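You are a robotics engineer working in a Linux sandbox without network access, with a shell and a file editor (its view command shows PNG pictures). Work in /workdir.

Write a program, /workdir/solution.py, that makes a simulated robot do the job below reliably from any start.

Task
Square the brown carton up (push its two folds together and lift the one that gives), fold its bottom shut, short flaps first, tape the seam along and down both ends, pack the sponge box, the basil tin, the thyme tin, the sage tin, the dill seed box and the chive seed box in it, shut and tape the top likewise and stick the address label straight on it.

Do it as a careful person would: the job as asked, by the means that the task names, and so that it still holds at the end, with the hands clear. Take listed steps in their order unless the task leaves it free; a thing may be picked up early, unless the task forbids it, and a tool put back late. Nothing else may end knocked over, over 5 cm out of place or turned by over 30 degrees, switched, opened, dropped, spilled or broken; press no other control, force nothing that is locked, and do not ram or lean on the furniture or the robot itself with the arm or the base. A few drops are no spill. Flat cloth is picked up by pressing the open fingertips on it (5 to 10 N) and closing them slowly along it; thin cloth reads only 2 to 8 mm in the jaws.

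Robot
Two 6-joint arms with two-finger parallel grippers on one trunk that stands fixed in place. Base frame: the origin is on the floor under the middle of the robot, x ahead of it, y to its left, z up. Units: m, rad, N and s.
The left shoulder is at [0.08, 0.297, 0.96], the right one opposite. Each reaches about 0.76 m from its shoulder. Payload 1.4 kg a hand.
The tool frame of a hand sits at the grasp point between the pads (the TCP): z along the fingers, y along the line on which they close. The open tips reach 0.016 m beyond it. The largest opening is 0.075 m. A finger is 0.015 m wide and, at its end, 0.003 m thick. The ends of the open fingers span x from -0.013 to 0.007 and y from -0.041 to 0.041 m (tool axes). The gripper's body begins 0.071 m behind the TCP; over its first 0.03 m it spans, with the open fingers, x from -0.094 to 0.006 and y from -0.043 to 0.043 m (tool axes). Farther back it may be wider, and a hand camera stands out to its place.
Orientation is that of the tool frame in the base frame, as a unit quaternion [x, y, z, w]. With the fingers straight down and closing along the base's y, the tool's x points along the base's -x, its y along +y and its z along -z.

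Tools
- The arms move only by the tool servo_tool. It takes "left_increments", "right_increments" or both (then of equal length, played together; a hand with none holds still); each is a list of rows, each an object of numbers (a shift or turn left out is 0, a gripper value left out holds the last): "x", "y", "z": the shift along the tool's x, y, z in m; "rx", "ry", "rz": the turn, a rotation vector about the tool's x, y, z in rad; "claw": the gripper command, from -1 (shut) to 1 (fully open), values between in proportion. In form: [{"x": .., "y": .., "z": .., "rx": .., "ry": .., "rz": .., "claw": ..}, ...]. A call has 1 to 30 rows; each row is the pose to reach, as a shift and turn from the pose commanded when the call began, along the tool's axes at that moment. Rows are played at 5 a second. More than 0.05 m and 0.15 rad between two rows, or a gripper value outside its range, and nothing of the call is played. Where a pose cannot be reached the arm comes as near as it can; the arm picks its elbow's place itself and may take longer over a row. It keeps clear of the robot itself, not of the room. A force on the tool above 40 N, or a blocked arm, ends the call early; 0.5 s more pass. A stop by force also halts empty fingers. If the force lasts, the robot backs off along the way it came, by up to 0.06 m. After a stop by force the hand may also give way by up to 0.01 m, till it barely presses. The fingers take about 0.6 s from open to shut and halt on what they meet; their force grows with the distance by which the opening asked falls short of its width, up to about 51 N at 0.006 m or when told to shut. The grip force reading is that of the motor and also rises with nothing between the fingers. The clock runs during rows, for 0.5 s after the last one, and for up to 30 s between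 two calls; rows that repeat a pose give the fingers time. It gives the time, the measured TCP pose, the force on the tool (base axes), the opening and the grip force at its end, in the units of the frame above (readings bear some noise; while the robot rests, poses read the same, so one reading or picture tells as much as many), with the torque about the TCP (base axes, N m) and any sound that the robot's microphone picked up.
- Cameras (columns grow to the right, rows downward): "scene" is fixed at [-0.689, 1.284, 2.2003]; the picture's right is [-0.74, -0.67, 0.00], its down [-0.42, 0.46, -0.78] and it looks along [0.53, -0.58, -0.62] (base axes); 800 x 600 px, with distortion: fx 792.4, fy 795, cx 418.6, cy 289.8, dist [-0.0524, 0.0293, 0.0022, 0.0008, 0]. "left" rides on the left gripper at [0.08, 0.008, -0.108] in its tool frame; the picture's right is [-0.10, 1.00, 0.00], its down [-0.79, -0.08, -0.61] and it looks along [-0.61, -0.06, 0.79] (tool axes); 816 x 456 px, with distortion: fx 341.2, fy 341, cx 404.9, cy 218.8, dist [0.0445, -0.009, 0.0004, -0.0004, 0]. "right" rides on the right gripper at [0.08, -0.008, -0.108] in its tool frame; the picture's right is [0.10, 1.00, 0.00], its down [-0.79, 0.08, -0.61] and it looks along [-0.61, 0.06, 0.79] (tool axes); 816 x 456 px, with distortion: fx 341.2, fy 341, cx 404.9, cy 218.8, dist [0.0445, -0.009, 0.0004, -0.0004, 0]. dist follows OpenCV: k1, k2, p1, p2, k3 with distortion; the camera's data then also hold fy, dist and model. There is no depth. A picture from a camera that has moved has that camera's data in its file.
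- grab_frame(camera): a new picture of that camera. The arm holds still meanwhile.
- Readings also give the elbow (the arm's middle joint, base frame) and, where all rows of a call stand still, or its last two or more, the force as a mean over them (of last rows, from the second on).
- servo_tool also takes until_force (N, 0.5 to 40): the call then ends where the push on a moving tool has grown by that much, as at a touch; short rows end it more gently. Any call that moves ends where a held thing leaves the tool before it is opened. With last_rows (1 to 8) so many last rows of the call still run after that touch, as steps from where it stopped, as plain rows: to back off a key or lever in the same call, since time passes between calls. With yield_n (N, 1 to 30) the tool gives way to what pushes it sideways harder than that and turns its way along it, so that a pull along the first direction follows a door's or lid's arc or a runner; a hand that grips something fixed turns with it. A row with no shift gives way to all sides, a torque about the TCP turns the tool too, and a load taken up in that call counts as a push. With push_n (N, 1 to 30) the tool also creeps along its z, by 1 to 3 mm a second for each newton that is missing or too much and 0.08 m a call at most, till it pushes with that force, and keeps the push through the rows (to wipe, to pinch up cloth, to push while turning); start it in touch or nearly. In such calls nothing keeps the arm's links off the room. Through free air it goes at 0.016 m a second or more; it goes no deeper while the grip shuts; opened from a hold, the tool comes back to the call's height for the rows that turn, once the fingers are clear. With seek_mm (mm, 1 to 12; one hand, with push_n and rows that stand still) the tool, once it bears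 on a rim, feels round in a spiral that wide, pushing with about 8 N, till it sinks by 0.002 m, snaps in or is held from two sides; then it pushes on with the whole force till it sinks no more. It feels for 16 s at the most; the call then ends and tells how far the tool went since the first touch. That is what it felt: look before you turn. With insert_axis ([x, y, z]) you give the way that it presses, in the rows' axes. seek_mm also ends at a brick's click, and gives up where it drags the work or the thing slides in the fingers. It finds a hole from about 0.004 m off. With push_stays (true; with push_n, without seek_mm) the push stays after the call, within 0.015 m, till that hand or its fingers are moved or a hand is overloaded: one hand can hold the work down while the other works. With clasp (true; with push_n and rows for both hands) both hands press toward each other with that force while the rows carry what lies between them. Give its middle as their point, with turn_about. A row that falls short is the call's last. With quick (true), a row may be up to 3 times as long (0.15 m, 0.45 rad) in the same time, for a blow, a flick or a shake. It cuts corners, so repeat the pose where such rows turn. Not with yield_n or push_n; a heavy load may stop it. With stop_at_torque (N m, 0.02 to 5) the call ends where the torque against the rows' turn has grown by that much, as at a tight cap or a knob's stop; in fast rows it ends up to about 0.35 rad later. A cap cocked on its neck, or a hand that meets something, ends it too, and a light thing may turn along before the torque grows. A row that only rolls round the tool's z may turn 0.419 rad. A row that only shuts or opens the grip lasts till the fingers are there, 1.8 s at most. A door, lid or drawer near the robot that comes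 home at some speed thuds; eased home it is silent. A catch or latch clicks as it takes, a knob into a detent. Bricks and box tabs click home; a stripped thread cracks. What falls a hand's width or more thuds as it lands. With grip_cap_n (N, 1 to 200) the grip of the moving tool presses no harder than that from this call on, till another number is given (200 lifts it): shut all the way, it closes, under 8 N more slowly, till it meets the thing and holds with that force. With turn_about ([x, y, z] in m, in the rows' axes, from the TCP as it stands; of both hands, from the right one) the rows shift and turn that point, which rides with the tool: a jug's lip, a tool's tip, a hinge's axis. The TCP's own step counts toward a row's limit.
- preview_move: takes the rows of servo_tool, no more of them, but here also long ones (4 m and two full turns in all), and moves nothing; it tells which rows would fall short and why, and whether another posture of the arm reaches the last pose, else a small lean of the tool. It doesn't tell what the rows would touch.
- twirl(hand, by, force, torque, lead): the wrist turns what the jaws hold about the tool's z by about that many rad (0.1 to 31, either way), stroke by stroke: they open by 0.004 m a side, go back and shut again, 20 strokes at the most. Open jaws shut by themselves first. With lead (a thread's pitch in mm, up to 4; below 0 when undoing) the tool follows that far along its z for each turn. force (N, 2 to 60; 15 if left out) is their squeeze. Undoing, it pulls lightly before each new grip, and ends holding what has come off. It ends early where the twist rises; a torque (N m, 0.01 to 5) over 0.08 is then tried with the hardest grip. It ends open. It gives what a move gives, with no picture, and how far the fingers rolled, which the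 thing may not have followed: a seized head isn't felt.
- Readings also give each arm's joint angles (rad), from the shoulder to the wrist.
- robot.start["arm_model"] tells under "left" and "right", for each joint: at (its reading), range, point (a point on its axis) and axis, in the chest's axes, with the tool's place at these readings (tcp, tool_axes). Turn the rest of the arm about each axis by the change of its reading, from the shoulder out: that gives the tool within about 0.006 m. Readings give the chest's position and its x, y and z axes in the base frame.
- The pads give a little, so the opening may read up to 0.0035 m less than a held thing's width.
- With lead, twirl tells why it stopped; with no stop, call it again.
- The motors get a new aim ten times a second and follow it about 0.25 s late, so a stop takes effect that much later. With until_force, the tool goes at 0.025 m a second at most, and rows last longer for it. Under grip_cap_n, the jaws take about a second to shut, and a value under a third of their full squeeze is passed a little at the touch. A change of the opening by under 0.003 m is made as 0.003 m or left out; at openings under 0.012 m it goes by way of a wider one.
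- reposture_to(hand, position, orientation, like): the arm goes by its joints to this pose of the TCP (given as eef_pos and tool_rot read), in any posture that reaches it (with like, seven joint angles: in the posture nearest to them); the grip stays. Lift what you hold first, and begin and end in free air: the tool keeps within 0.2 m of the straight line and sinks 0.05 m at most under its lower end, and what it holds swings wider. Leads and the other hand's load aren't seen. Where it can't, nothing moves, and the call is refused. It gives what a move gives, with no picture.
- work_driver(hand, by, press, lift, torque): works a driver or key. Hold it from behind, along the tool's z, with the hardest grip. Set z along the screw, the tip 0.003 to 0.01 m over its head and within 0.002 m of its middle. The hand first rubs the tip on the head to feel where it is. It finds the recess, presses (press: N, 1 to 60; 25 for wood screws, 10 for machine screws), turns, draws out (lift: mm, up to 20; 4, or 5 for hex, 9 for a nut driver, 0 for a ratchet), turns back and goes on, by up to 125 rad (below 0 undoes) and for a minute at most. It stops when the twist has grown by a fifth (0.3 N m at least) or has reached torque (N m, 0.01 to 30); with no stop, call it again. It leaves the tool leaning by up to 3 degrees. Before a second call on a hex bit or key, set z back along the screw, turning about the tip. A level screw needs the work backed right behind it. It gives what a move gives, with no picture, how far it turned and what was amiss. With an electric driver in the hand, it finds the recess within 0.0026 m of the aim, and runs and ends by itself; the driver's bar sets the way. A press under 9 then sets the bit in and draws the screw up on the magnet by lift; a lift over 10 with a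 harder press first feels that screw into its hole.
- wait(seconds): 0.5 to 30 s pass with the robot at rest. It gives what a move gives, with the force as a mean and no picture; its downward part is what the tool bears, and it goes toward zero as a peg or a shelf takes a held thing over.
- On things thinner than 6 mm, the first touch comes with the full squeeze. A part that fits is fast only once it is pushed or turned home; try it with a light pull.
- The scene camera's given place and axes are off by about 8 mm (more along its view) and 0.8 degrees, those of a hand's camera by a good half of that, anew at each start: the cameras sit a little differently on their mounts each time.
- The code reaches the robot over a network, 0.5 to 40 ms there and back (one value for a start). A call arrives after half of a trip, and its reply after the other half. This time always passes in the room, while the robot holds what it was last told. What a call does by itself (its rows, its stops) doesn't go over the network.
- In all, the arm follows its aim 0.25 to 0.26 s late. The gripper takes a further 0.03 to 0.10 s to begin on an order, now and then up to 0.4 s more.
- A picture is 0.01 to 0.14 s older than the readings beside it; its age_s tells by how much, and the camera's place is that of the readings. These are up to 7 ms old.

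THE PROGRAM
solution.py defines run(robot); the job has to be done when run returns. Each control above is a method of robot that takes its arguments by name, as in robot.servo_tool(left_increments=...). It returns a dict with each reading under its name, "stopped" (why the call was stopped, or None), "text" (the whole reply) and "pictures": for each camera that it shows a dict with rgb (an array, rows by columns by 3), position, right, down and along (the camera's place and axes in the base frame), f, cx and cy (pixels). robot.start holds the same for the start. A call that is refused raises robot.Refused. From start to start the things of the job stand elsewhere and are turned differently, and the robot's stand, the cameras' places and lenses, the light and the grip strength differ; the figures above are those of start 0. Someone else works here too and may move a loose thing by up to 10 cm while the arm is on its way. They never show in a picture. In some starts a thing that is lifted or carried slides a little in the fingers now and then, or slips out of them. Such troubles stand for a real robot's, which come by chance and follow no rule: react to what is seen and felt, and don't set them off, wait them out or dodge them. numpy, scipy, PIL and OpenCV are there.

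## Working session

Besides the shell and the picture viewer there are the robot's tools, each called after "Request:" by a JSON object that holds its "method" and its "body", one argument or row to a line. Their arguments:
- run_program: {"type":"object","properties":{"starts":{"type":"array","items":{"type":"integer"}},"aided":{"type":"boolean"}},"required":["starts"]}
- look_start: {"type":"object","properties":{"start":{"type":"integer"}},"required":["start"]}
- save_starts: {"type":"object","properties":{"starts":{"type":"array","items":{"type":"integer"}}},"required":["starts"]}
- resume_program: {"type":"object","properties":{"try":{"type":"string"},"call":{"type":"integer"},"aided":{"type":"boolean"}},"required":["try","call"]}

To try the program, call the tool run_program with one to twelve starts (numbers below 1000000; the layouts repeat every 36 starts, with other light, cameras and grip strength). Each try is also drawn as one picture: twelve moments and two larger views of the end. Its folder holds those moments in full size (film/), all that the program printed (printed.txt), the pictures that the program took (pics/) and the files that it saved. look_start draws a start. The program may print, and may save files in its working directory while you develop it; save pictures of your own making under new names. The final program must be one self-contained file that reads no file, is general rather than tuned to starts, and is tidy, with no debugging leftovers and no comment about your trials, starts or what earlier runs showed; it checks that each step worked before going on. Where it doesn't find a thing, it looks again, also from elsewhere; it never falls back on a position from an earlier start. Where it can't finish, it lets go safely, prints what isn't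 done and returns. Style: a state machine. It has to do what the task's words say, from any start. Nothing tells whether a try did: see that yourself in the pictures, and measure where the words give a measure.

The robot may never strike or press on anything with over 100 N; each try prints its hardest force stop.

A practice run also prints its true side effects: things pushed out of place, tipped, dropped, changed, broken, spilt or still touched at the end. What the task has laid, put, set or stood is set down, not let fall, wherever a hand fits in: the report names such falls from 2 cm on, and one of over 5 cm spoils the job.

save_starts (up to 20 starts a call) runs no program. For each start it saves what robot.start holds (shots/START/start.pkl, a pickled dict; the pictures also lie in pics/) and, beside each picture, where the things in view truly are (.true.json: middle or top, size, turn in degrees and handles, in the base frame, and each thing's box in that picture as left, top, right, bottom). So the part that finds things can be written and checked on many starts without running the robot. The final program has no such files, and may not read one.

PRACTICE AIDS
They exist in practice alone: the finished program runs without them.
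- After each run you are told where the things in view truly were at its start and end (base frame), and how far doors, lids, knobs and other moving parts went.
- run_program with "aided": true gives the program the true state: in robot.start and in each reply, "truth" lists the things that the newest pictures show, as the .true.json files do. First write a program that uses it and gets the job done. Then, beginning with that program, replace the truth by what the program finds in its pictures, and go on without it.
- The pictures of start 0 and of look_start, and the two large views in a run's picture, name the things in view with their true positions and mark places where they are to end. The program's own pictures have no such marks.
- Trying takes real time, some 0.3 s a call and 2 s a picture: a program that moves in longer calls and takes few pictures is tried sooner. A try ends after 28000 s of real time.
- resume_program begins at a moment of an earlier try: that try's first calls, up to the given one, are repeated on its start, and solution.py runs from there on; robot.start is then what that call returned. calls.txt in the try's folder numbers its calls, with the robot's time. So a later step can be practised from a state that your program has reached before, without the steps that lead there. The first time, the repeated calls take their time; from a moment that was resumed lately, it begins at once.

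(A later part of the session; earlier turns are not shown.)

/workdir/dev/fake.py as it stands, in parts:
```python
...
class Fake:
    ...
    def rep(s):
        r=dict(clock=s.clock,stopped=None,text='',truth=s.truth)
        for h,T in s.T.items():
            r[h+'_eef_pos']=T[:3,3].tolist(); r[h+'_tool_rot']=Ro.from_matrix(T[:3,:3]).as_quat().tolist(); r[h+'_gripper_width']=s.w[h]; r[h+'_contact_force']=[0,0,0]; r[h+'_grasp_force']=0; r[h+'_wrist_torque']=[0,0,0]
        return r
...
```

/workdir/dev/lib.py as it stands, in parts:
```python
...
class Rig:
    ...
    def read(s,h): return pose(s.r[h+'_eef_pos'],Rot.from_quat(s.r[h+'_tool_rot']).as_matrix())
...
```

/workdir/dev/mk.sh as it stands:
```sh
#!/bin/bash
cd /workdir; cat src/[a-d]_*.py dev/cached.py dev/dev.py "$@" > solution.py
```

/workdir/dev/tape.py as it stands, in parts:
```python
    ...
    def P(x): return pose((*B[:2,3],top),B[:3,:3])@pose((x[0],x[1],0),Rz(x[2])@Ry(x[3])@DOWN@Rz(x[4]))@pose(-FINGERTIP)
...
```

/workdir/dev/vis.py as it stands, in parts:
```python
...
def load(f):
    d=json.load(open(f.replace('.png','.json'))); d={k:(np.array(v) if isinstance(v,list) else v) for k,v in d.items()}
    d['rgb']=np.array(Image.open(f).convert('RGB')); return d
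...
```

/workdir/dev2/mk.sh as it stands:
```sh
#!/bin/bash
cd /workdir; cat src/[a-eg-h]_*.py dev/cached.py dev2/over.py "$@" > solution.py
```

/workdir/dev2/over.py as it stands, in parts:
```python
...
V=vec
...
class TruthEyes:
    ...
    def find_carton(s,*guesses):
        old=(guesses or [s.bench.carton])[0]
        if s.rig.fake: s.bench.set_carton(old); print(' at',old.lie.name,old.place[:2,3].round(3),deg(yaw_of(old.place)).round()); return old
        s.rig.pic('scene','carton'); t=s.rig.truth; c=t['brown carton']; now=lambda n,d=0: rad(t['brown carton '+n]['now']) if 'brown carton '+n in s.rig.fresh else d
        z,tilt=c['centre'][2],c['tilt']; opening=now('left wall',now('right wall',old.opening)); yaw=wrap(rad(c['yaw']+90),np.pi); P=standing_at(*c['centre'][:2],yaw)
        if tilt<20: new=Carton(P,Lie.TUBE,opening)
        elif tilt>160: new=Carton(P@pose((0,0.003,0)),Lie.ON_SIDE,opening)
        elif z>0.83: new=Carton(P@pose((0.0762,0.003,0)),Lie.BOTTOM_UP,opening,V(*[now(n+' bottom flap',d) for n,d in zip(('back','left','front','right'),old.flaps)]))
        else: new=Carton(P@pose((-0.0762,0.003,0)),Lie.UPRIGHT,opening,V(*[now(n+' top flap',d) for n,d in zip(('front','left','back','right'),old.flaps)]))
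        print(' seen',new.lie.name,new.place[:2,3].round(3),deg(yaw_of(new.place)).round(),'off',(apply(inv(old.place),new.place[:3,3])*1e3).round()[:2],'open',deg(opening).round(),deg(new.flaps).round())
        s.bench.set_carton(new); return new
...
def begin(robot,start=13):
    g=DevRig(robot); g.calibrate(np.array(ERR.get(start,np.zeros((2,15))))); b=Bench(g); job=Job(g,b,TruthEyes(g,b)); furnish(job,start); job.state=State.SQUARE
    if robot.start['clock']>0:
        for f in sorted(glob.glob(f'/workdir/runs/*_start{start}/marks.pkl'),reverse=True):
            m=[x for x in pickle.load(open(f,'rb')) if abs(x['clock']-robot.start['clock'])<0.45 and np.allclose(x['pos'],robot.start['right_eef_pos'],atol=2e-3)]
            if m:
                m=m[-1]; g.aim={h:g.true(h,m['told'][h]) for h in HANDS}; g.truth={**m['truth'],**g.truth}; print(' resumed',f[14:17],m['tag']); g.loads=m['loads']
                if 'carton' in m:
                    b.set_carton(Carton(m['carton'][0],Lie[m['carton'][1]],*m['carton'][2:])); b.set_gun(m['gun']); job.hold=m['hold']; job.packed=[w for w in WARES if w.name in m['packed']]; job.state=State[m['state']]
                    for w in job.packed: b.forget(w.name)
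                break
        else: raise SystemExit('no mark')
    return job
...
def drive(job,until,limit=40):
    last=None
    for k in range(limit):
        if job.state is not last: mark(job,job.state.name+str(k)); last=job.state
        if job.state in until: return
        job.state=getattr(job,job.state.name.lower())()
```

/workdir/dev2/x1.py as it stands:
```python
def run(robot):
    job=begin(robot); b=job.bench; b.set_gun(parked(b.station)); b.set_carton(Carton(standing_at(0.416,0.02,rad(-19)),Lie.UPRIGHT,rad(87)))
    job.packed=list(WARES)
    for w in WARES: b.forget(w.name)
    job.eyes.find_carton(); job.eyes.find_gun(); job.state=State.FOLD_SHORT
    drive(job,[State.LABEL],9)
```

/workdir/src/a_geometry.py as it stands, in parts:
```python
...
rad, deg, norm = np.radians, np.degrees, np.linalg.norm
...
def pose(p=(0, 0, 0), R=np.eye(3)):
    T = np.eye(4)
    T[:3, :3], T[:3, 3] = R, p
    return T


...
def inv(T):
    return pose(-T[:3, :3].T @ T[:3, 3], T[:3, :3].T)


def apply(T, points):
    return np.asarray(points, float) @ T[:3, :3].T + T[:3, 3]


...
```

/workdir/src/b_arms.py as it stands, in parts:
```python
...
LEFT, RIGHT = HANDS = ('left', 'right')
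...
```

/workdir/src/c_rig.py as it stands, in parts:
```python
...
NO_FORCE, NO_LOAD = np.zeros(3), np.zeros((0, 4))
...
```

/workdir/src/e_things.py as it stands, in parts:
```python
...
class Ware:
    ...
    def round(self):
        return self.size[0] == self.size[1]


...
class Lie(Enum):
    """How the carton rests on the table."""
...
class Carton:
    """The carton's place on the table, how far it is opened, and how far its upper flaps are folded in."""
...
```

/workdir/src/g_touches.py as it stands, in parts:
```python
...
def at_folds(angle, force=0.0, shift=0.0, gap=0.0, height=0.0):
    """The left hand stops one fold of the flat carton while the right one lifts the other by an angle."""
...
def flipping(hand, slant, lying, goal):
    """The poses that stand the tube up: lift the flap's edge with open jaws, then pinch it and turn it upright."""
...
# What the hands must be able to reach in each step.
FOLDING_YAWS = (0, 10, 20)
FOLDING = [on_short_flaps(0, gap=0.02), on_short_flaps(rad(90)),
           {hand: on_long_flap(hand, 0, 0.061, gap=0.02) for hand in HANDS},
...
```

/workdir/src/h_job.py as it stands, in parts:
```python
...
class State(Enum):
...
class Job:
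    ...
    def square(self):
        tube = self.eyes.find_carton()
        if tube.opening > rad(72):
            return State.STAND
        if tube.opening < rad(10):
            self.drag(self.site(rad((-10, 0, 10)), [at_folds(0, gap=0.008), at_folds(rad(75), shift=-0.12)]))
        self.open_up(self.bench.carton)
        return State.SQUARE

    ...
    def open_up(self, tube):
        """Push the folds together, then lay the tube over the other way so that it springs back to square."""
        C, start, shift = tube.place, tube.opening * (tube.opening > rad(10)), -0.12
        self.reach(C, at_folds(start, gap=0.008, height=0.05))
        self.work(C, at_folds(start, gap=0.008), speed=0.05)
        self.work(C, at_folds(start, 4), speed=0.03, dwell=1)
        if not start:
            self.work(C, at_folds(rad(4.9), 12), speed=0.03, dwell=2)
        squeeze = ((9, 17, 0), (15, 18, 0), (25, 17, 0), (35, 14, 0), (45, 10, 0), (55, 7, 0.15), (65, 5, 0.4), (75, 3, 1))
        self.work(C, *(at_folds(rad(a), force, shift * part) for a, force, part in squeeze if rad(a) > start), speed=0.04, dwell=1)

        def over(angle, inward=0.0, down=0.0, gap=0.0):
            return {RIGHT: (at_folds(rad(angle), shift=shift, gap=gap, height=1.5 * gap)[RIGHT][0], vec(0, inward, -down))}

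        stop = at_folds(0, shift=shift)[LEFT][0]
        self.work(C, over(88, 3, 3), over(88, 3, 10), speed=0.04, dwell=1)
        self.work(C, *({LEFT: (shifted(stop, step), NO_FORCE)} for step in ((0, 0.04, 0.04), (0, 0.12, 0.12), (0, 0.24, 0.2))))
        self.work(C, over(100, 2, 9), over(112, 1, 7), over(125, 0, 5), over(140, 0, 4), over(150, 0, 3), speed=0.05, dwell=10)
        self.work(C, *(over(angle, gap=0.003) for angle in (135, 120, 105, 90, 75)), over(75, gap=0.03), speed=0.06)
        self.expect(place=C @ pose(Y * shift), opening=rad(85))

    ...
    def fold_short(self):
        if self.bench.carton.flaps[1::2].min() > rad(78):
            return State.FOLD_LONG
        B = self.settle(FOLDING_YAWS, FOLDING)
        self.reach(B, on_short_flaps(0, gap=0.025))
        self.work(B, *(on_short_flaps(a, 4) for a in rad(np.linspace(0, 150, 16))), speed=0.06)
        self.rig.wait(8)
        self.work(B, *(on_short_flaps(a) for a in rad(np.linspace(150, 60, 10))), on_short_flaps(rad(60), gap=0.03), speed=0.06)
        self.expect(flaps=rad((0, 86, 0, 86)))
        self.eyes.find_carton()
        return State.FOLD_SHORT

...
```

```bash
cd /workdir; python -c "
import pickle
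for m in pickle.load(open('runs/066_start13/marks.pkl','rb')): print(m['tag'],m['clock'],m['pos'],list(m))
"; tail -5 runs/066_start13/calls.txt; cat dev/call.sh; dev/call.sh 066; cat dev/fake.py; ls runs | tail -3; ls runs/067_start13
```

```text
site 380.7 [0.3319, -0.299, 0.9809] ['tag', 'clock', 'pos', 'told', 'mem', 'truth', 'obstacles', 'loads']
packed 567.3 [0.3322, -0.2988, 0.9818] ['tag', 'clock', 'pos', 'told', 'mem', 'truth', 'obstacles', 'loads']
226 565.1 s servo_tool
227 567.3 s servo_tool
228 567.3 s grab_frame
229 568.7 s servo_tool
230 568.7 s grab_frame
#!/bin/bash
# dev/call.sh RUN -> marks with call numbers
python - "$1" <<'P'
import sys,glob,pickle,re
r=sorted(glob.glob(f'/workdir/runs/{sys.argv[1]}*'))[-1]; L=open(r+'/calls.txt').read().splitlines()
for m in pickle.load(open(r+'/marks.pkl','rb')):
    print(m['tag'],m['clock'],[l[:60] for l in L if any(abs(float(x)-m['clock'])<0.11 for x in re.findall(r'\d+\.\d+',l)[:1])])
P
site 380.7 ['158 380.7 s servo_tool']
packed 567.3 ['227 567.3 s servo_tool', '228 567.3 s grab_frame']
"""offline kinematic robot: python dev/fake.py RUN TAG  (runs solution.py from that mark)"""
import sys,pickle,os,numpy as np,time
from scipy.spatial.transform import Rotation as Ro
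sys.path.insert(0,'/workdir'); import solution as S
class Fake:
    Refused=RuntimeError
    def __init__(s,run,tag):
        start=int(run.split('start')[1]); m=[x for x in pickle.load(open(f'/workdir/runs/{run}/marks.pkl','rb')) if x['tag']==tag][-1]
        s.clock=m['clock']; s.T={h:np.eye(4) for h in S.HANDS}; s.w={h:0.0 for h in S.HANDS}; s.truth=list(m['truth'].values()); s.start=s.rep()
        s.T={h:m['told'][h] if 'told' in m else S.old_told(start,h,m['cmd'][h]) for h in S.HANDS}; s.start=s.rep(); s.start['right_eef_pos']=m['pos']; s.log=[]
    def rep(s):
        r=dict(clock=s.clock,stopped=None,text='',truth=s.truth)
        for h,T in s.T.items():
            r[h+'_eef_pos']=T[:3,3].tolist(); r[h+'_tool_rot']=Ro.from_matrix(T[:3,:3]).as_quat().tolist(); r[h+'_gripper_width']=s.w[h]; r[h+'_contact_force']=[0,0,0]; r[h+'_grasp_force']=0; r[h+'_wrist_torque']=[0,0,0]
        return r
    def servo_tool(s,**k):
        for h in S.HANDS:
            rows=k.get(h+'_increments')
            if not rows: continue
            last=T0=s.T[h]
            for r in rows:
                T=T0@S.nudge([r.get(a,0) for a in ('x','y','z','rx','ry','rz')]); d,a=S.apart(last,T); last=T
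                if d>0.05 or a>0.15: print('  FAKE: row too long',h,round(d,3),round(a,3))
                if 'claw' in r: s.w[h]=(r['claw']+1)*0.0375
            s.T[h]=T; n=len(rows)
        s.clock+=0.2*n+0.5; return s.rep()
    def wait(s,seconds): return s.rep()
    def grab_frame(s,camera):
        r=s.rep(); r['pictures']={camera:dict(rgb=np.zeros((4,4,3),np.uint8))}; return r
if __name__=='__main__':
    os.makedirs('/tmp/fake',exist_ok=True); os.chdir('/tmp/fake'); t=time.time(); r=Fake(sys.argv[1],sys.argv[2]); S.run(r); print('clock',r.clock,'cpu',time.time()-t)
065_start13
066_start13
067_start13
calls.txt
film
film.png
printed.txt
solution.py
```

```bash
cd /workdir; cat runs/067_start13/calls.txt | tail -3; grep -n "def begin" -A16 dev/dev.py | cut -c1-260; sed -i "s/else: raise SystemExit('no mark')/else: print('no mark',robot.start['clock'],robot.start['right_eef_pos'],glob.glob(f'\/workdir\/runs\/*_start{start}\/marks.pkl')[:3]); raise SystemExit/" dev2/over.py; dev2/mk.sh dev2/x1.py
```

```text
225 562.7 s servo_tool
226 564.6 s servo_tool
227 566.8 s servo_tool
46:def begin(robot,start=13):
47-    g=DevRig(robot); g.calibrate(np.array(ERR[start]))
48-    if robot.start['clock']>0:
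49-        for f in sorted(glob.glob(f'/workdir/runs/*_start{start}/marks.pkl'),reverse=True):
50-            m=[x for x in pickle.load(open(f,'rb')) if abs(x['clock']-robot.start['clock'])<0.45 and np.allclose(x['pos'],robot.start['right_eef_pos'],atol=2e-3)]
51-            if m:
52-                m=m[-1]; g.aim={h:g.true(h,m['told'][h] if 'told' in m else old_told(start,h,m['cmd'][h])) for h in HANDS}; g.mem=m['mem']; g.truth={**m['truth'],**g.truth}; print(' resumed',f[14:17],m['tag']); world13(g)
53-                g.obstacles={**m.get('obstacles',{}),**{k:g.obstacles[k] for k in ('stand','column','mast','poster')}} if 'obstacles' in m else g.obstacles; g.loads=m.get('loads',g.loads); break
54-        else: raise SystemExit('no mark')
55-    else: world13(g)
56-    return g
57-def mark(g,tag):
58-    g.marks.append(pickle.loads(pickle.dumps(dict(tag=tag,clock=g.reply['clock'],pos=g.reply['right_eef_pos'],told={h:g.told(h,g.aim[h]) for h in HANDS},mem=g.mem,truth=g.truth,obstacles=g.obstacles,loads=g.loads)))); pickle.dump(g.marks,open('marks.pkl','w
59-def lookat(h,eye,target,roll):
60-    f=unit(V(*target)-V(*eye)); return pose(eye,axes(f,np.cross(Z+1e-3*X,f))@Rz(roll))@inv(camera_mount(h))
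61-def peek(g,h,eye,target,tag=''):
62-    """camera at eye with the target in the free part of the picture"""
```

Request:
{"method": "resume_program", "body": {
  "try": "066_start13",
  "call": 227,
  "aided": true
}}

```text
start 13: the program ran to its end; ended at 567 s after 0 calls; force stops 0; side effects: none; picture: runs/068_start13/film.png
truly, at the start (base frame, m): brown carton middle [0.397, 0.074, 0.742], turned -80.0 degrees; sponge box middle [0.458, 0.271, 0.77], turned 175.0 degrees; brown carton inside top [0.353, 0.067, 0.818], turned -80.0 degrees; basil tin middle [0.385, 0.453, 0.765], turned 164.0 degrees; thyme tin middle [0.373, 0.366, 0.765], turned 172.0 degrees; sage tin middle [0.361, 0.279, 0.765], turned -180.0 degrees; dill seed box middle [0.482, 0.442, 0.761], turned 169.0 degrees; chive seed box middle [0.471, 0.36, 0.761], turned 172.0 degrees; address label middle [0.402, -0.449, 0.824], turned -90.0 degrees; brown carton front bottom flap middle [0.309, 0.059, 0.742], turned to 0.0 degrees (shut 90.0, open 0.0); brown carton left bottom flap middle [0.307, 0.094, 0.748], turned to 0.0 degrees (shut 90.0, open 0.0); brown carton back bottom flap middle [0.334, -0.089, 0.751], turned to 0.0 degrees (shut 90.0, open 0.0); goods board middle [0.423, 0.359, 0.744], turned 172.0 degrees; brown carton left wall middle [0.391, 0.109, 0.748], turned to 2.0 degrees (shut 90.0, open 0.0); brown carton back wall middle [0.422, -0.074, 0.751], turned to 178.0 degrees (shut 90.0, open 0.0); brown carton left top flap middle [0.474, 0.123, 0.748], turned to 0.0 degrees (shut 90.0, open 0.0)
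truly, at the end (base frame, m): brown carton middle [0.486, -0.007, 0.792], turned -106.0 degrees; sponge box middle [0.378, 0.033, 0.767], turned 74.0 degrees; brown carton inside top [0.413, 0.015, 0.748], turned -106.0 degrees; basil tin middle [0.483, 0.082, 0.763], turned -23.0 degrees; thyme tin middle [0.47, 0.034, 0.763], turned 75.0 degrees; sage tin middle [0.452, -0.014, 0.762], turned 85.0 degrees; dill seed box middle [0.462, 0.01, 0.791], turned 71.0 degrees; chive seed box middle [0.389, 0.038, 0.8], turned 70.0 degrees; address label middle [0.402, -0.449, 0.824], turned -90.0 degrees; brown carton front top flap middle [0.487, -0.007, 0.881], turned to -1.0 degrees (shut 90.0, open 0.0); brown carton left top flap middle [0.443, 0.118, 0.877], turned to 1.4 degrees (shut 90.0, open 0.0); brown carton back top flap middle [0.338, 0.03, 0.881], turned to 0.8 degrees (shut 90.0, open 0.0); brown carton right top flap middle [0.381, -0.095, 0.877], turned to 1.4 degrees (shut 90.0, open 0.0); brown carton left wall middle [0.443, 0.119, 0.792], turned to 87.4 degrees (shut 90.0, open 0.0); brown carton back wall middle [0.337, 0.03, 0.792], turned to 92.6 degrees (shut 90.0, open 0.0); green tape gun middle [0.283, -0.33, 0.778], turned 60.0 degrees
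truly, parts that move: brown carton front bottom flap turns from 90 (shut) to 0 (open) degrees: 0 at the start, 0 to 0 on the way, 0 at the end; brown carton left bottom flap turns from 90 (shut) to 0 (open) degrees: 0 at the start, 0 to 0 on the way, 0 at the end; brown carton back bottom flap turns from 90 (shut) to 0 (open) degrees: 0 at the start, 0 to 0 on the way, 0 at the end; brown carton left wall turns from 90 (shut) to 0 (open) degrees: 2 at the start, 2 to 87.4 on the way, 87.4 at the end; brown carton back wall turns from 90 (shut) to 0 (open) degrees: 178 at the start, 92.6 to 178 on the way, 92.6 at the end; brown carton left top flap turns from 90 (shut) to 0 (open) degrees: 0 at the start, 0 to 1.4 on the way, 1.4 at the end; brown carton front top flap turns from 90 (shut) to 0 (open) degrees: -1 at the start, -1 to -1 on the way, -1 at the end; brown carton back top flap turns from 90 (shut) to 0 (open) degrees: 0.8 at the start, 0.8 to 0.8 on the way, 0.8 at the end
no mark 566.8 [0.3319, -0.2991, 0.9819] ['/workdir/runs/059_start13/marks.pkl', '/workdir/runs/051_start13/marks.pkl', '/workdir/runs/049_start13/marks.pkl']
```

```bash
cd /workdir; sed -i "s/robot.start\['clock'\])<0.45/robot.start['clock'])<1.2/" dev2/over.py; dev2/mk.sh dev2/x1.py
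```

```text
(no output)
```

Request:
{"method": "resume_program", "body": {
  "try": "066_start13",
  "call": 227,
  "aided": true
}}

```text
start 13: the program ran to its end; ended at 790 s after 69 calls; force stops 0; side effects: none; picture: runs/069_start13/film.png
truly, at the start (base frame, m): brown carton middle [0.397, 0.074, 0.742], turned -80.0 degrees; sponge box middle [0.458, 0.271, 0.77], turned 175.0 degrees; brown carton inside top [0.353, 0.067, 0.818], turned -80.0 degrees; basil tin middle [0.385, 0.453, 0.765], turned 164.0 degrees; thyme tin middle [0.373, 0.366, 0.765], turned 172.0 degrees; sage tin middle [0.361, 0.279, 0.765], turned -180.0 degrees; dill seed box middle [0.482, 0.442, 0.761], turned 169.0 degrees; chive seed box middle [0.471, 0.36, 0.761], turned 172.0 degrees; address label middle [0.402, -0.449, 0.824], turned -90.0 degrees; brown carton front bottom flap middle [0.309, 0.059, 0.742], turned to 0.0 degrees (shut 90.0, open 0.0); brown carton left bottom flap middle [0.307, 0.094, 0.748], turned to 0.0 degrees (shut 90.0, open 0.0); brown carton back bottom flap middle [0.334, -0.089, 0.751], turned to 0.0 degrees (shut 90.0, open 0.0); goods board middle [0.423, 0.359, 0.744], turned 172.0 degrees; brown carton left wall middle [0.391, 0.109, 0.748], turned to 2.0 degrees (shut 90.0, open 0.0); brown carton back wall middle [0.422, -0.074, 0.751], turned to 178.0 degrees (shut 90.0, open 0.0); brown carton left top flap middle [0.474, 0.123, 0.748], turned to 0.0 degrees (shut 90.0, open 0.0)
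truly, at the end (base frame, m): brown carton middle [0.474, 0.046, 0.792], turned -81.0 degrees; sponge box middle [0.358, 0.035, 0.767], turned 98.0 degrees; basil tin middle [0.434, 0.125, 0.763], turned 0.0 degrees; thyme tin middle [0.441, 0.076, 0.763], turned 98.0 degrees; sage tin middle [0.446, 0.025, 0.761], turned 112.0 degrees; dill seed box middle [0.446, 0.052, 0.79], turned 97.0 degrees; chive seed box middle [0.369, 0.036, 0.8], turned 94.0 degrees; address label middle [0.402, -0.449, 0.824], turned -90.0 degrees; brown carton back top flap middle [0.323, 0.02, 0.881], turned to 1.5 degrees (shut 90.0, open 0.0); brown carton front top flap middle [0.445, 0.041, 0.868], turned to 49.9 degrees (shut 90.0, open 0.0); brown carton back wall middle [0.322, 0.02, 0.792], turned to 90.9 degrees (shut 90.0, open 0.0); brown carton left top flap middle [0.387, 0.106, 0.841], turned to 87.6 degrees (shut 90.0, open 0.0); brown carton right top flap middle [0.409, -0.04, 0.842], turned to 86.3 degrees (shut 90.0, open 0.0); brown carton back bottom flap middle [0.36, 0.026, 0.742], turned to 90.0 degrees (shut 90.0, open 0.0); brown carton left wall middle [0.381, 0.143, 0.792], turned to 89.1 degrees (shut 90.0, open 0.0); brown carton left bottom flap middle [0.387, 0.106, 0.745], turned to 89.7 degrees (shut 90.0, open 0.0)
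truly, parts that move: brown carton front bottom flap turns from 90 (shut) to 0 (open) degrees: 0 at the start, 0 to 90.2 on the way, 90 at the end; brown carton left bottom flap turns from 90 (shut) to 0 (open) degrees: 0 at the start, 0 to 89.8 on the way, 89.7 at the end; brown carton back bottom flap turns from 90 (shut) to 0 (open) degrees: 0 at the start, 0 to 90 on the way, 90 at the end; brown carton left wall turns from 90 (shut) to 0 (open) degrees: 2 at the start, 2 to 89.1 on the way, 89.1 at the end; brown carton back wall turns from 90 (shut) to 0 (open) degrees: 178 at the start, 90.9 to 178 on the way, 90.9 at the end; brown carton left top flap turns from 90 (shut) to 0 (open) degrees: 0 at the start, 0 to 141.1 on the way, 87.6 at the end; brown carton front top flap turns from 90 (shut) to 0 (open) degrees: -1 at the start, -1 to 86.6 on the way, 49.9 at the end; brown carton back top flap turns from 90 (shut) to 0 (open) degrees: 0.8 at the start, 0.3 to 14.5 on the way, 1.5 at the end
 resumed 066 packed
 seen UPRIGHT [0.414 0.017] -16.0 off [-1. -4.] open 87.0 [-1.  1.  1.  1.]
 gun off [ 9. -1.  0.] 0 0
MARK FOLD_SHORT0 566.8
 seen UPRIGHT [0.394 0.025] -3.0 off [2. 7.] open 87.0 [-1.  1.  1.  1.]
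 seen UPRIGHT [0.395 0.031] -4.0 off [1. 6.] open 87.0 [-1. 65.  0. 84.]
 seen UPRIGHT [0.395 0.032] -4.0 off [-0.  1.] open 87.0 [-1. 66.  0. 84.]
 seen UPRIGHT [0.395 0.032] -4.0 off [0. 0.] open 87.0 [-1. 66.  0. 84.]
 seen UPRIGHT [0.395 0.032] -4.0 off [0. 0.] open 87.0 [-1. 66.  0. 84.]
 seen UPRIGHT [0.395 0.032] -4.0 off [0. 0.] open 88.0 [-1. 66.  0. 84.]
 seen UPRIGHT [0.394 0.032] -4.0 off [-1. -0.] open 88.0 [-1. 85.  0. 84.]
MARK FOLD_LONG7 700.4
 seen UPRIGHT [0.39 0.04] 6.0 off [-5.  7.] open 88.0 [ 8. 85.  1. 83.]
 seen UPRIGHT [0.398 0.037] 9.0 off [ 8. -4.] open 89.0 [50. 88.  2. 86.]
```

```bash
cd /workdir; cut -c1-250 runs/069_start13/log.txt | sed 's/ bB90\| fB90\| lB90\| rB90//g' | head -80
```

```text
573.5 shove:997 bT1 bW93 fT-1 lT1 lW87 |carton [0.486, -0.007, 0.792] -106 90 |label [0.402, -0.449, 0.824] -90 0 l[453, 154, 851]F[-8, 1, 0]w0 r[330, -299, 964]F[0, 1, -1]w0
576.2 shove:997 bT1 lT1 lW87 rT1 rW87 |carton [0.486, -0.007, 0.792] -106 90 |label [0.402, -0.449, 0.824] -90 0 l[453, 153, 851]F[-2, 0, 0]w0 r[373, -119, 847]F[2, 1, 2]w0
578.2 shove:998 bT1 lT1 lW87 rT1 rW87 |carton [0.49, 0.0, 0.792] -106 90 |label [0.402, -0.449, 0.824] -90 0 l[444, 126, 826]F[3, 5, 3]w0 r[385, -92, 826]F[-3, -6, 2]w0
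580.3 shove:999 bT1 bW93 lT1 lW87 rT1 rW87 |carton [0.471, 0.018, 0.792] -93 90 |label [0.402, -0.449, 0.824] -90 0 l[394, 131, 824]F[5, 1, 0]w0 r[392, -96, 822]F[-2, -2, 3]w0
581.7 shove:1002 bT1 fT-1 lT1 lW87 rT1 rW87 |carton [0.47, 0.018, 0.792] -93 90 |label [0.402, -0.449, 0.824] -90 0 l[390, 158, 848]F[0, 0, -3]w0 r[392, -125, 846]F[0, 2, -4]w0
584.5 fold_short:1092 bT1 bW93 fT-1 lT1 lW87 rT1 rW87 |carton [0.47, 0.018, 0.792] -93 90 |label [0.402, -0.449, 0.824] -90 0 l[369, 167, 898]F[-1, 1, 2]w0 r[392, -125, 847]F[0, 1, -3]w0
587.5 fold_short:1092 bT1 bW93 fT-1 lT1 lW87 rT1 rW87 |carton [0.47, 0.018, 0.792] -93 90 |label [0.402, -0.449, 0.824] -90 0 l[369, 167, 898]F[-1, 1, 2]w0 r[355, -116, 893]F[1, -1, -2]w0
591.7 fold_short:1093 bT0 bW93 lT110 lW87 rT136 rW87 |carton [0.471, 0.023, 0.792] -94 90 |label [0.402, -0.449, 0.824] -90 0 l[363, 95, 818]F[2, -6, 22]w0 r[357, -56, 805]F[-4, 0, 2]w0
603.9 fold_short:1095 bT0 bW93 fT-1 lT65 lW87 rT84 rW87 |carton [0.471, 0.023, 0.792] -94 90 |label [0.402, -0.449, 0.824] -90 0 l[366, 110, 901]F[0, 0, -2]w0 r[358, -58, 896]F[0, 0, -2]w0
606.7 fold_short:1092 bT0 bW93 fT-1 lT65 lW87 rT84 rW87 |carton [0.471, 0.023, 0.792] -94 90 |label [0.402, -0.449, 0.824] -90 0 l[370, 172, 899]F[0, -1, 2]w0 r[358, -58, 896]F[1, 1, -1]w0
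608.0 fold_short:1092 bT0 bW93 fT-1 lT65 lW87 rT84 rW87 |carton [0.471, 0.023, 0.792] -94 90 |label [0.402, -0.449, 0.824] -90 0 l[370, 172, 899]F[-1, 0, 2]w0 r[352, -107, 893]F[4, 1, 0]w0
612.4 fold_short:1093 bT0 bW93 lT110 lW87 rT136 rW87 |carton [0.471, 0.024, 0.792] -94 90 |label [0.402, -0.449, 0.824] -90 0 l[366, 103, 820]F[2, -7, 25]w0 r[356, -55, 804]F[-3, 0, 1]w0
624.3 fold_short:1095 bT0 bW93 fT-1 lT66 lW87 rT84 rW87 |carton [0.471, 0.024, 0.792] -94 90 |label [0.402, -0.449, 0.824] -90 0 l[368, 116, 899]F[0, 0, -2]w0 r[358, -51, 897]F[1, 1, -3]w0
625.7 fold_short:1092 bT0 bW93 fT-1 lT66 lW87 rT84 rW87 |carton [0.471, 0.024, 0.792] -94 90 |label [0.402, -0.449, 0.824] -90 0 l[372, 175, 896]F[2, 0, 1]w0 r[358, -51, 897]F[0, 2, -2]w0
627.0 fold_short:1092 bT0 bW93 fT-1 lT66 lW87 rT84 rW87 |carton [0.471, 0.024, 0.792] -94 90 |label [0.402, -0.449, 0.824] -90 0 l[373, 174, 896]F[2, 0, 2]w0 r[352, -107, 894]F[5, 1, 0]w0
631.3 fold_short:1093 bT0 bW93 lT110 lW87 rT136 rW87 |carton [0.471, 0.024, 0.792] -94 90 |label [0.402, -0.449, 0.824] -90 0 l[366, 103, 820]F[1, -6, 24]w0 r[357, -53, 804]F[3, 5, 1]w0
643.5 fold_short:1095 bT0 bW93 fT-1 lT66 lW87 rT84 rW87 |carton [0.471, 0.024, 0.792] -94 90 |label [0.402, -0.449, 0.824] -90 0 l[368, 117, 900]F[-3, 0, -2]w0 r[358, -49, 896]F[-2, -1, -2]w0
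644.9 fold_short:1092 bT0 bW93 fT-1 lT66 lW87 rT84 rW87 |carton [0.471, 0.024, 0.792] -94 90 |label [0.402, -0.449, 0.824] -90 0 l[372, 176, 896]F[4, 1, 0]w0 r[358, -49, 897]F[-1, 0, -2]w0
646.2 fold_short:1092 bT0 bW93 fT-1 lT66 lW87 rT84 rW87 |carton [0.471, 0.024, 0.792] -94 90 |label [0.402, -0.449, 0.824] -90 0 l[372, 176, 896]F[4, 1, 0]w0 r[353, -106, 893]F[4, 1, 0]w0
650.4 fold_short:1093 bT0 bW93 lT110 lW87 rT134 rW87 |carton [0.471, 0.024, 0.792] -94 90 |label [0.402, -0.449, 0.824] -90 0 l[366, 103, 819]F[0, -5, 26]w0 r[357, -54, 806]F[-1, 2, 3]w0
662.3 fold_short:1095 bT0 bW93 fT-1 lT66 lW87 rT84 rW87 |carton [0.471, 0.024, 0.792] -94 90 |label [0.402, -0.449, 0.824] -90 0 l[369, 117, 899]F[0, 0, -3]w0 r[358, -51, 897]F[0, 1, -3]w0
663.8 fold_short:1092 bT0 bW93 fT-1 lT66 lW87 rT84 rW87 |carton [0.471, 0.024, 0.792] -94 90 |label [0.402, -0.449, 0.824] -90 0 l[372, 175, 897]F[5, 1, 0]w0 r[358, -51, 897]F[0, 1, -2]w0
665.3 fold_short:1092 bT0 bW93 fT-1 lT66 lW87 rT84 rW87 |carton [0.471, 0.024, 0.792] -94 90 |label [0.402, -0.449, 0.824] -90 0 l[372, 175, 897]F[4, 0, -1]w0 r[352, -109, 894]F[4, 1, 0]w0
669.5 fold_short:1093 bT0 bW93 lT110 lW87 rT135 rW87 |carton [0.471, 0.024, 0.792] -94 90 |label [0.402, -0.449, 0.824] -90 0 l[367, 103, 820]F[0, -6, 24]w0 r[356, -55, 805]F[-4, -1, 1]w0
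681.4 fold_short:1095 bT0 bW92 fT-1 lT66 lW88 rT84 rW88 |carton [0.471, 0.024, 0.792] -94 90 |label [0.402, -0.449, 0.824] -90 0 l[369, 117, 899]F[1, 0, -2]w0 r[357, -51, 897]F[0, 1, -2]w0
682.8 fold_short:1092 bT0 bW92 fT-1 lT66 lW88 rT84 rW88 |carton [0.471, 0.024, 0.792] -94 90 |label [0.402, -0.449, 0.824] -90 0 l[374, 174, 896]F[3, 0, 1]w0 r[357, -51, 897]F[0, 1, -2]w0
684.2 fold_short:1092 bT0 bW92 fT-1 lT66 lW88 rT84 rW88 |carton [0.471, 0.024, 0.792] -94 90 |label [0.402, -0.449, 0.824] -90 0 l[374, 174, 896]F[0, -1, 0]w0 r[355, -107, 893]F[5, 1, 0]w0
688.5 fold_short:1093 bT0 bW92 lT141 lW88 rT135 rW88 |carton [0.47, 0.024, 0.792] -94 90 |label [0.402, -0.449, 0.824] -90 0 l[368, 114, 808]F[3, -6, 3]w0 r[356, -54, 805]F[-2, 0, 2]w0
700.4 fold_short:1095 bT0 bW92 fT-1 lT85 lW88 rT84 rW88 |carton [0.47, 0.024, 0.792] -94 90 |label [0.402, -0.449, 0.824] -90 0 l[369, 118, 899]F[2, -1, -1]w0 r[356, -51, 896]F[0, 2, -2]w0
704.2 fold_flap:1121 bT0 bW92 fT-1 lT85 rT84 rW88 |carton [0.47, 0.024, 0.792] -94 90 |label [0.402, -0.449, 0.824] -90 0 l[503, 27, 880]F[3, 0, 0]w0 r[356, -51, 896]F[0, 0, -2]w0
710.5 fold_flap:1121 bT0 bW92 fT-1 lT85 lW88 rT84 |carton [0.47, 0.024, 0.792] -94 90 |label [0.402, -0.449, 0.824] -90 0 l[502, 27, 878]F[2, 0, 0]w0 r[292, 46, 909]F[0, 0, 1]w0
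711.2 fold_flap:1122 bT0 bW92 fT-1 lT85 lW88 rT84 |carton [0.47, 0.024, 0.792] -94 90 |label [0.402, -0.449, 0.824] -90 0 l[494, 26, 876]F[10, -2, 0]w0 r[292, 46, 909]F[0, 0, 1]w0
716.0 fold_flap:1123 bT13 bW92 fT9 lT85 lW88 rT84 |carton [0.5, 0.029, 0.792] -90 90 |label [0.402, -0.449, 0.824] -90 0 l[498, 26, 878]F[5, 0, 1]w0 r[343, 34, 842]F[-13, -8, 23]w0
727.1 fold_flap:1125 bT2 bW92 fT2 lT84 lW88 rT83 |carton [0.485, 0.031, 0.792] -90 90 |label [0.402, -0.449, 0.824] -90 0 l[501, 27, 879]F[-9, 2, 0]w0 r[317, 43, 925]F[3, 2, -2]w0
731.6 fold_flap:1121 bT2 bW92 fT2 lT84 rT83 |carton [0.485, 0.031, 0.792] -90 90 |label [0.402, -0.449, 0.824] -90 0 l[501, 27, 879]F[-7, 0, -1]w0 r[292, 45, 858]F[0, 1, 2]w0
732.7 fold_flap:1121 bT2 bW92 fT2 lT84 lW88 rT83 |carton [0.485, 0.031, 0.792] -90 90 |label [0.402, -0.449, 0.824] -90 0 l[503, 26, 903]F[-6, 1, -1]w0 r[292, 45, 857]F[0, 1, 2]w0
733.6 fold_flap:1122 bT2 bW92 fT2 lT84 lW88 rT83 |carton [0.485, 0.031, 0.792] -90 90 |label [0.402, -0.449, 0.824] -90 0 l[503, 26, 903]F[-6, 1, -1]w0 r[300, 44, 833]F[-1, 0, 3]w0
738.2 fold_flap:1123 bT4 bW92 fT20 lT85 lW88 rT83 |carton [0.47, 0.035, 0.792] -88 90 |label [0.402, -0.449, 0.824] -90 0 l[465, 31, 854]F[8, 3, 14]w0 r[311, 44, 831]F[0, 0, 2]w0
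749.4 fold_flap:1125 bT1 bW92 fT8 lT85 lW88 rT83 |carton [0.466, 0.045, 0.792] -84 90 |label [0.402, -0.449, 0.824] -90 0 l[480, 27, 922]F[-10, 1, -1]w0 r[293, 46, 859]F[3, 3, -1]w0
750.7 fold_flap:1121 bT1 bW92 fT8 lT85 lW88 rT83 |carton [0.466, 0.045, 0.792] -84 90 |label [0.402, -0.449, 0.824] -90 0 l[495, 52, 878]F[6, -1, 0]w0 r[293, 46, 859]F[3, 2, -1]w0
753.5 fold_flap:1121 bT1 bW92 fT8 lT85 lW88 rT83 |carton [0.466, 0.045, 0.792] -84 90 |label [0.402, -0.449, 0.824] -90 0 l[495, 52, 878]F[5, -1, 1]w0 r[288, 34, 909]F[0, 0, 1]w0
754.3 fold_flap:1122 bT1 bW92 fT8 lT85 lW88 rT83 |carton [0.466, 0.045, 0.792] -84 90 |label [0.402, -0.449, 0.824] -90 0 l[488, 51, 878]F[9, 0, 0]w0 r[288, 34, 909]F[0, 1, 3]w0
759.1 fold_flap:1123 bT14 bW91 fT15 lT84 rT84 rW89 |carton [0.496, 0.048, 0.792] -83 90 |label [0.402, -0.449, 0.824] -90 0 l[490, 51, 879]F[2, 1, 0]w0 r[339, 33, 841]F[-12, -6, 26]w0
770.2 fold_flap:1125 bT2 bW91 fT8 lT84 lW89 rT83 |carton [0.486, 0.047, 0.792] -82 90 |label [0.402, -0.449, 0.824] -90 0 l[497, 52, 879]F[-7, 0, 0]w0 r[311, 39, 927]F[3, 2, 0]w0
772.8 fold_flap:1121 bT2 bW91 fT8 lT84 rT83 |carton [0.486, 0.047, 0.792] -82 90 |label [0.402, -0.449, 0.824] -90 0 l[497, 52, 879]F[-6, 0, 0]w0 r[289, 33, 860]F[-1, 0, 4]w0
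773.9 fold_flap:1121 bT2 bW91 fT8 lT84 lW89 rT83 |carton [0.486, 0.047, 0.792] -82 90 |label [0.402, -0.449, 0.824] -90 0 l[497, 54, 901]F[3, -1, -2]w0 r[289, 33, 860]F[-2, 0, 3]w0
774.9 fold_flap:1122 bT2 bW91 fT8 lT84 lW89 rT83 |carton [0.486, 0.047, 0.792] -82 90 |label [0.402, -0.449, 0.824] -90 0 l[497, 54, 901]F[3, -1, -1]w0 r[296, 34, 834]F[-2, 1, 3]w0
779.5 fold_flap:1123 bT2 bW91 fT85 lT90 lW89 rT89 |carton [0.474, 0.045, 0.792] -81 90 |label [0.402, -0.449, 0.824] -90 0 l[430, 47, 846]F[5, -1, 7]w0 r[309, 36, 832]F[1, 1, -1]w0
790.4 fold_flap:1125 bT2 bW91 fT50 lT88 lW89 rT86 |carton [0.474, 0.046, 0.792] -81 90 |label [0.402, -0.449, 0.824] -90 0 l[474, 48, 921]F[-8, 1, -1]w0 r[290, 35, 857]F[0, 1, -4]w0
```

View /workdir/runs/069_start13/film.png

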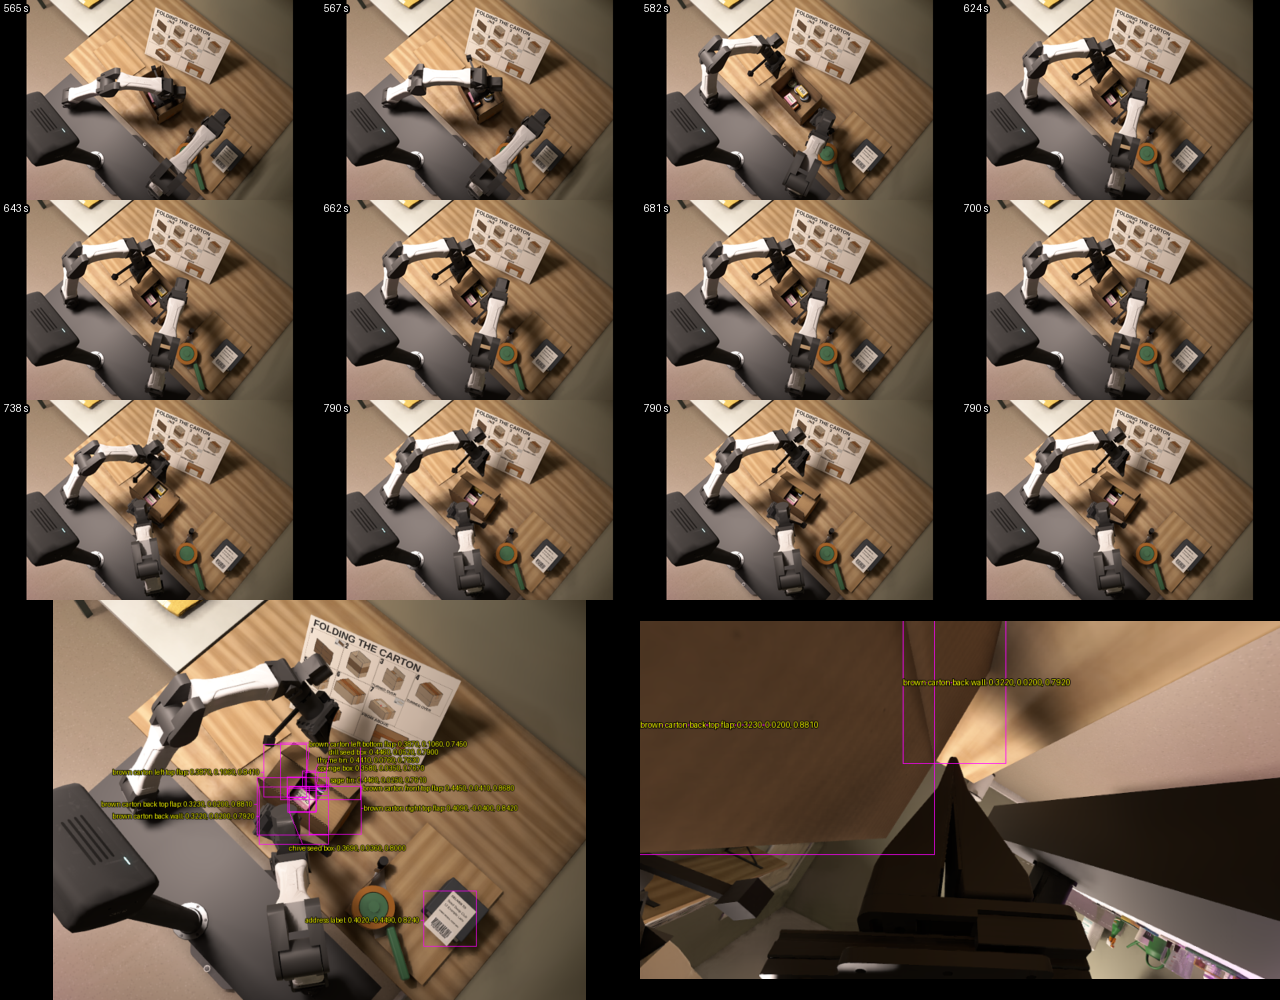

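```bash
cd /workdir; python - <<'P'
import re
s=open('dev2/over.py').read()
s=s.replace("elif tilt>160: new=Carton(P@pose((0,0.003,0))","elif tilt>160: new=Carton(P@pose((0,SH*0.0762*np.cos(opening),0))")
s=s.replace("P@pose((0.0762,0.003,0))","P@pose((0.0762,SH*0.0762*np.cos(opening),0))").replace("P@pose((-0.0762,0.003,0))","P@pose((-0.0762,SH*0.0762*np.cos(opening),0))")
s=s.replace("        print(' seen'","        if 'brown carton back wall' in s.rig.fresh and new.lie is not Lie.TUBE: print('  centre check',(apply(inv(new.place),(V(*c['centre'])+t['brown carton back wall']['centre'])/2)*1e3).round()[:2])\n        print(' seen'")
s=s.replace("V=vec\n","V=vec; SH=-1\n")
open('dev2/over.py','w').write(s)
s=open('src/h_job.py').read()
s=s.replace("rad(np.linspace(0, 150, 16))), speed=0.06)","rad(np.linspace(0, 160, 17))), speed=0.06)").replace("rad(np.linspace(150, 60, 10))","rad(np.linspace(160, 60, 11))")
open('src/h_job.py','w').write(s)
P
cat > dev2/x2.py <<'P'
def which(robot):
    for k in range(20):
        if np.allclose(pickle.load(open(f'/workdir/shots/{k}/start.pkl','rb'))['right_eef_pos'],robot.start['right_eef_pos'],atol=1e-3): return k
def run(robot):
    job=begin(robot,which(robot) if robot.start['clock']==0 else 13)
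    drive(job,[State.LABEL],34)
P
python - <<'P'
import re
s=open('/workdir/dev/fake.py').read()
s=s.replace("""        start=int(run.split('start')[1]); m=""","""        if tag=='0':
            st=pickle.load(open(f'/workdir/shots/{run}/start.pkl','rb')); s.clock=0; s.w={h:0.075 for h in S.HANDS}; s.truth=[]; s.T={h:S.pose(st[h+'_eef_pos'],Ro.from_quat(st[h+'_tool_rot']).as_matrix()) for h in S.HANDS}; s.start=s.rep(); return
        start=int(run.split('start')[1]); m=""")
open('/workdir/dev/fake.py','w').write(s)
P
dev2/mk.sh dev2/x2.py; python dev/fake.py 13 0 2>&1 | tail -70
```

```text
MARK SQUARE0 0
 at TUBE [0.397 0.074] 10.0
 at TUBE [0.368 0.048] -10.0
 at TUBE [ 0.347 -0.07 ] -10.0
MARK STAND2 43.7
  gap left ('stand', -9) stand 1076
 at BOTTOM_UP [ 0.338 -0.072] 0.0
MARK FOLD_SHORT4 67.3
 at BOTTOM_UP [ 0.338 -0.072] 0.0
MARK FOLD_LONG6 81.1
 at BOTTOM_UP [ 0.338 -0.072] 0.0
MARK TAPE8 110.9
 at BOTTOM_UP [ 0.38  -0.072] 45.0
 at BOTTOM_UP [ 0.38  -0.072] 45.0
MARK TURN10 242.7
 at BOTTOM_UP [ 0.41 -0.03] 0.0
 at ON_SIDE [ 0.423 -0.03 ] 0.0
 at UPRIGHT [ 0.388 -0.03 ] 0.0
MARK PACK13 296.1
 at UPRIGHT [0.35 0.  ] -5.0
 at UPRIGHT [0.35 0.  ] -5.0
 at UPRIGHT [0.35 0.  ] -5.0
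 at UPRIGHT [0.35 0.  ] -5.0
 at UPRIGHT [0.35 0.  ] -5.0
 at UPRIGHT [0.35 0.  ] -5.0
 at UPRIGHT [0.35 0.  ] -5.0
MARK FOLD_SHORT20 472.9
 at UPRIGHT [0.35 0.  ] -5.0
MARK FOLD_LONG22 487.5
 at UPRIGHT [0.35 0.  ] -5.0
MARK TAPE24 518.7
 at UPRIGHT [0.428 0.   ] 45.0
 at UPRIGHT [0.428 0.   ] 45.0
MARK RETURN_GUN26 632.0
MARK LABEL28 651.0
clock 650.9999999999998 cpu 15.20767593383789
```

```bash
cd /workdir; sed -n 1070,1080p solution.py; python dev/fake.py 12 0 2>&1 | grep -v "^ at" | tail -30
```

```text
        hand, slant = max(itertools.product(HANDS, rad((30, 45, 60))), key=lambda way: min(worth(way), 0.015) - 0.01 * way[1])
        reach, tip, pinch, turn = flipping(hand, slant, lying, goal)
        rig.travel(OTHER[hand], REST[OTHER[hand]])
        rig.travel(hand, reach[0], 0.04)
        self.eyes.confirm_carton([hand])
        try:
            rig.follow(hand, reach[1], *tip, speed=0.05)
            rig.follow(hand, pinch, speed=0.03, opening={hand: 0}, dwell=3, grip_cap_n=200)
            rig.follow(hand, *turn, speed=0.08, dwell=1)
            rig.follow(hand, raised(turn[-1], -0.028), speed=0.03, dwell=1)
        finally:
MARK SQUARE0 0
MARK STAND2 44.5
MARK FOLD_SHORT4 68.1
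MARK FOLD_LONG6 81.9
MARK TAPE8 112.1
MARK TURN10 245.8
MARK PACK13 297.8
  limit left -0.15 pick 1279
  limit left -0.23 pick 1285
MARK FOLD_SHORT20 494.2
MARK FOLD_LONG22 510.0
MARK TAPE24 543.6
MARK RETURN_GUN26 661.0
MARK LABEL28 682.1
clock 682.1 cpu 15.98578143119812
```

```bash
cd /workdir; python - <<'P'
s=open('src/g_touches.py').read()
s=s.replace("""FOLDING_YAWS = (0, 10, 20)
""","""SQUARING_SHIFT = -0.12
SQUARING = [at_folds(0, gap=0.008), at_folds(rad(75), shift=SQUARING_SHIFT)]
SQUARING += [{LEFT: (T, NO_FORCE)} for T in flipping(LEFT, rad(30), *[pose(Y * SQUARING_SHIFT)] * 2)[0]]
FOLDING_YAWS = (0, 10, 20)
""")
open('src/g_touches.py','w').write(s)
s=open('src/h_job.py').read()
s=s.replace("[at_folds(0, gap=0.008), at_folds(rad(75), shift=-0.12)]","SQUARING").replace("(tube.opening > rad(10)), -0.12","(tube.opening > rad(10)), SQUARING_SHIFT")
open('src/h_job.py','w').write(s)
P
dev2/mk.sh dev2/x2.py; python dev/fake.py 13 0 2>&1 | head -12;  python dev/fake.py 12 0 2>&1 | head -12
```

```text
MARK SQUARE0 0
 at TUBE [0.397 0.074] 10.0
 at TUBE [0.38  0.048] -10.0
 at TUBE [ 0.359 -0.07 ] -10.0
MARK STAND2 43.1
  gap left ('stand', 0) stand 1079
 at BOTTOM_UP [ 0.35 -0.06] 0.0
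MARK FOLD_SHORT4 66.9
 at BOTTOM_UP [ 0.35 -0.06] 0.0
MARK FOLD_LONG6 80.5
 at BOTTOM_UP [ 0.35 -0.06] 0.0
MARK TAPE8 110.3
MARK SQUARE0 0
 at TUBE [0.445 0.09 ] 20.0
 at TUBE [0.41  0.072] -10.0
 at TUBE [ 0.389 -0.046] -10.0
MARK STAND2 44.5
 at BOTTOM_UP [ 0.35  -0.048] 0.0
MARK FOLD_SHORT4 68.1
 at BOTTOM_UP [ 0.35  -0.048] 0.0
MARK FOLD_LONG6 81.9
 at BOTTOM_UP [ 0.35  -0.048] 0.0
MARK TAPE8 112.1
 at BOTTOM_UP [ 0.398 -0.048] 45.0
```

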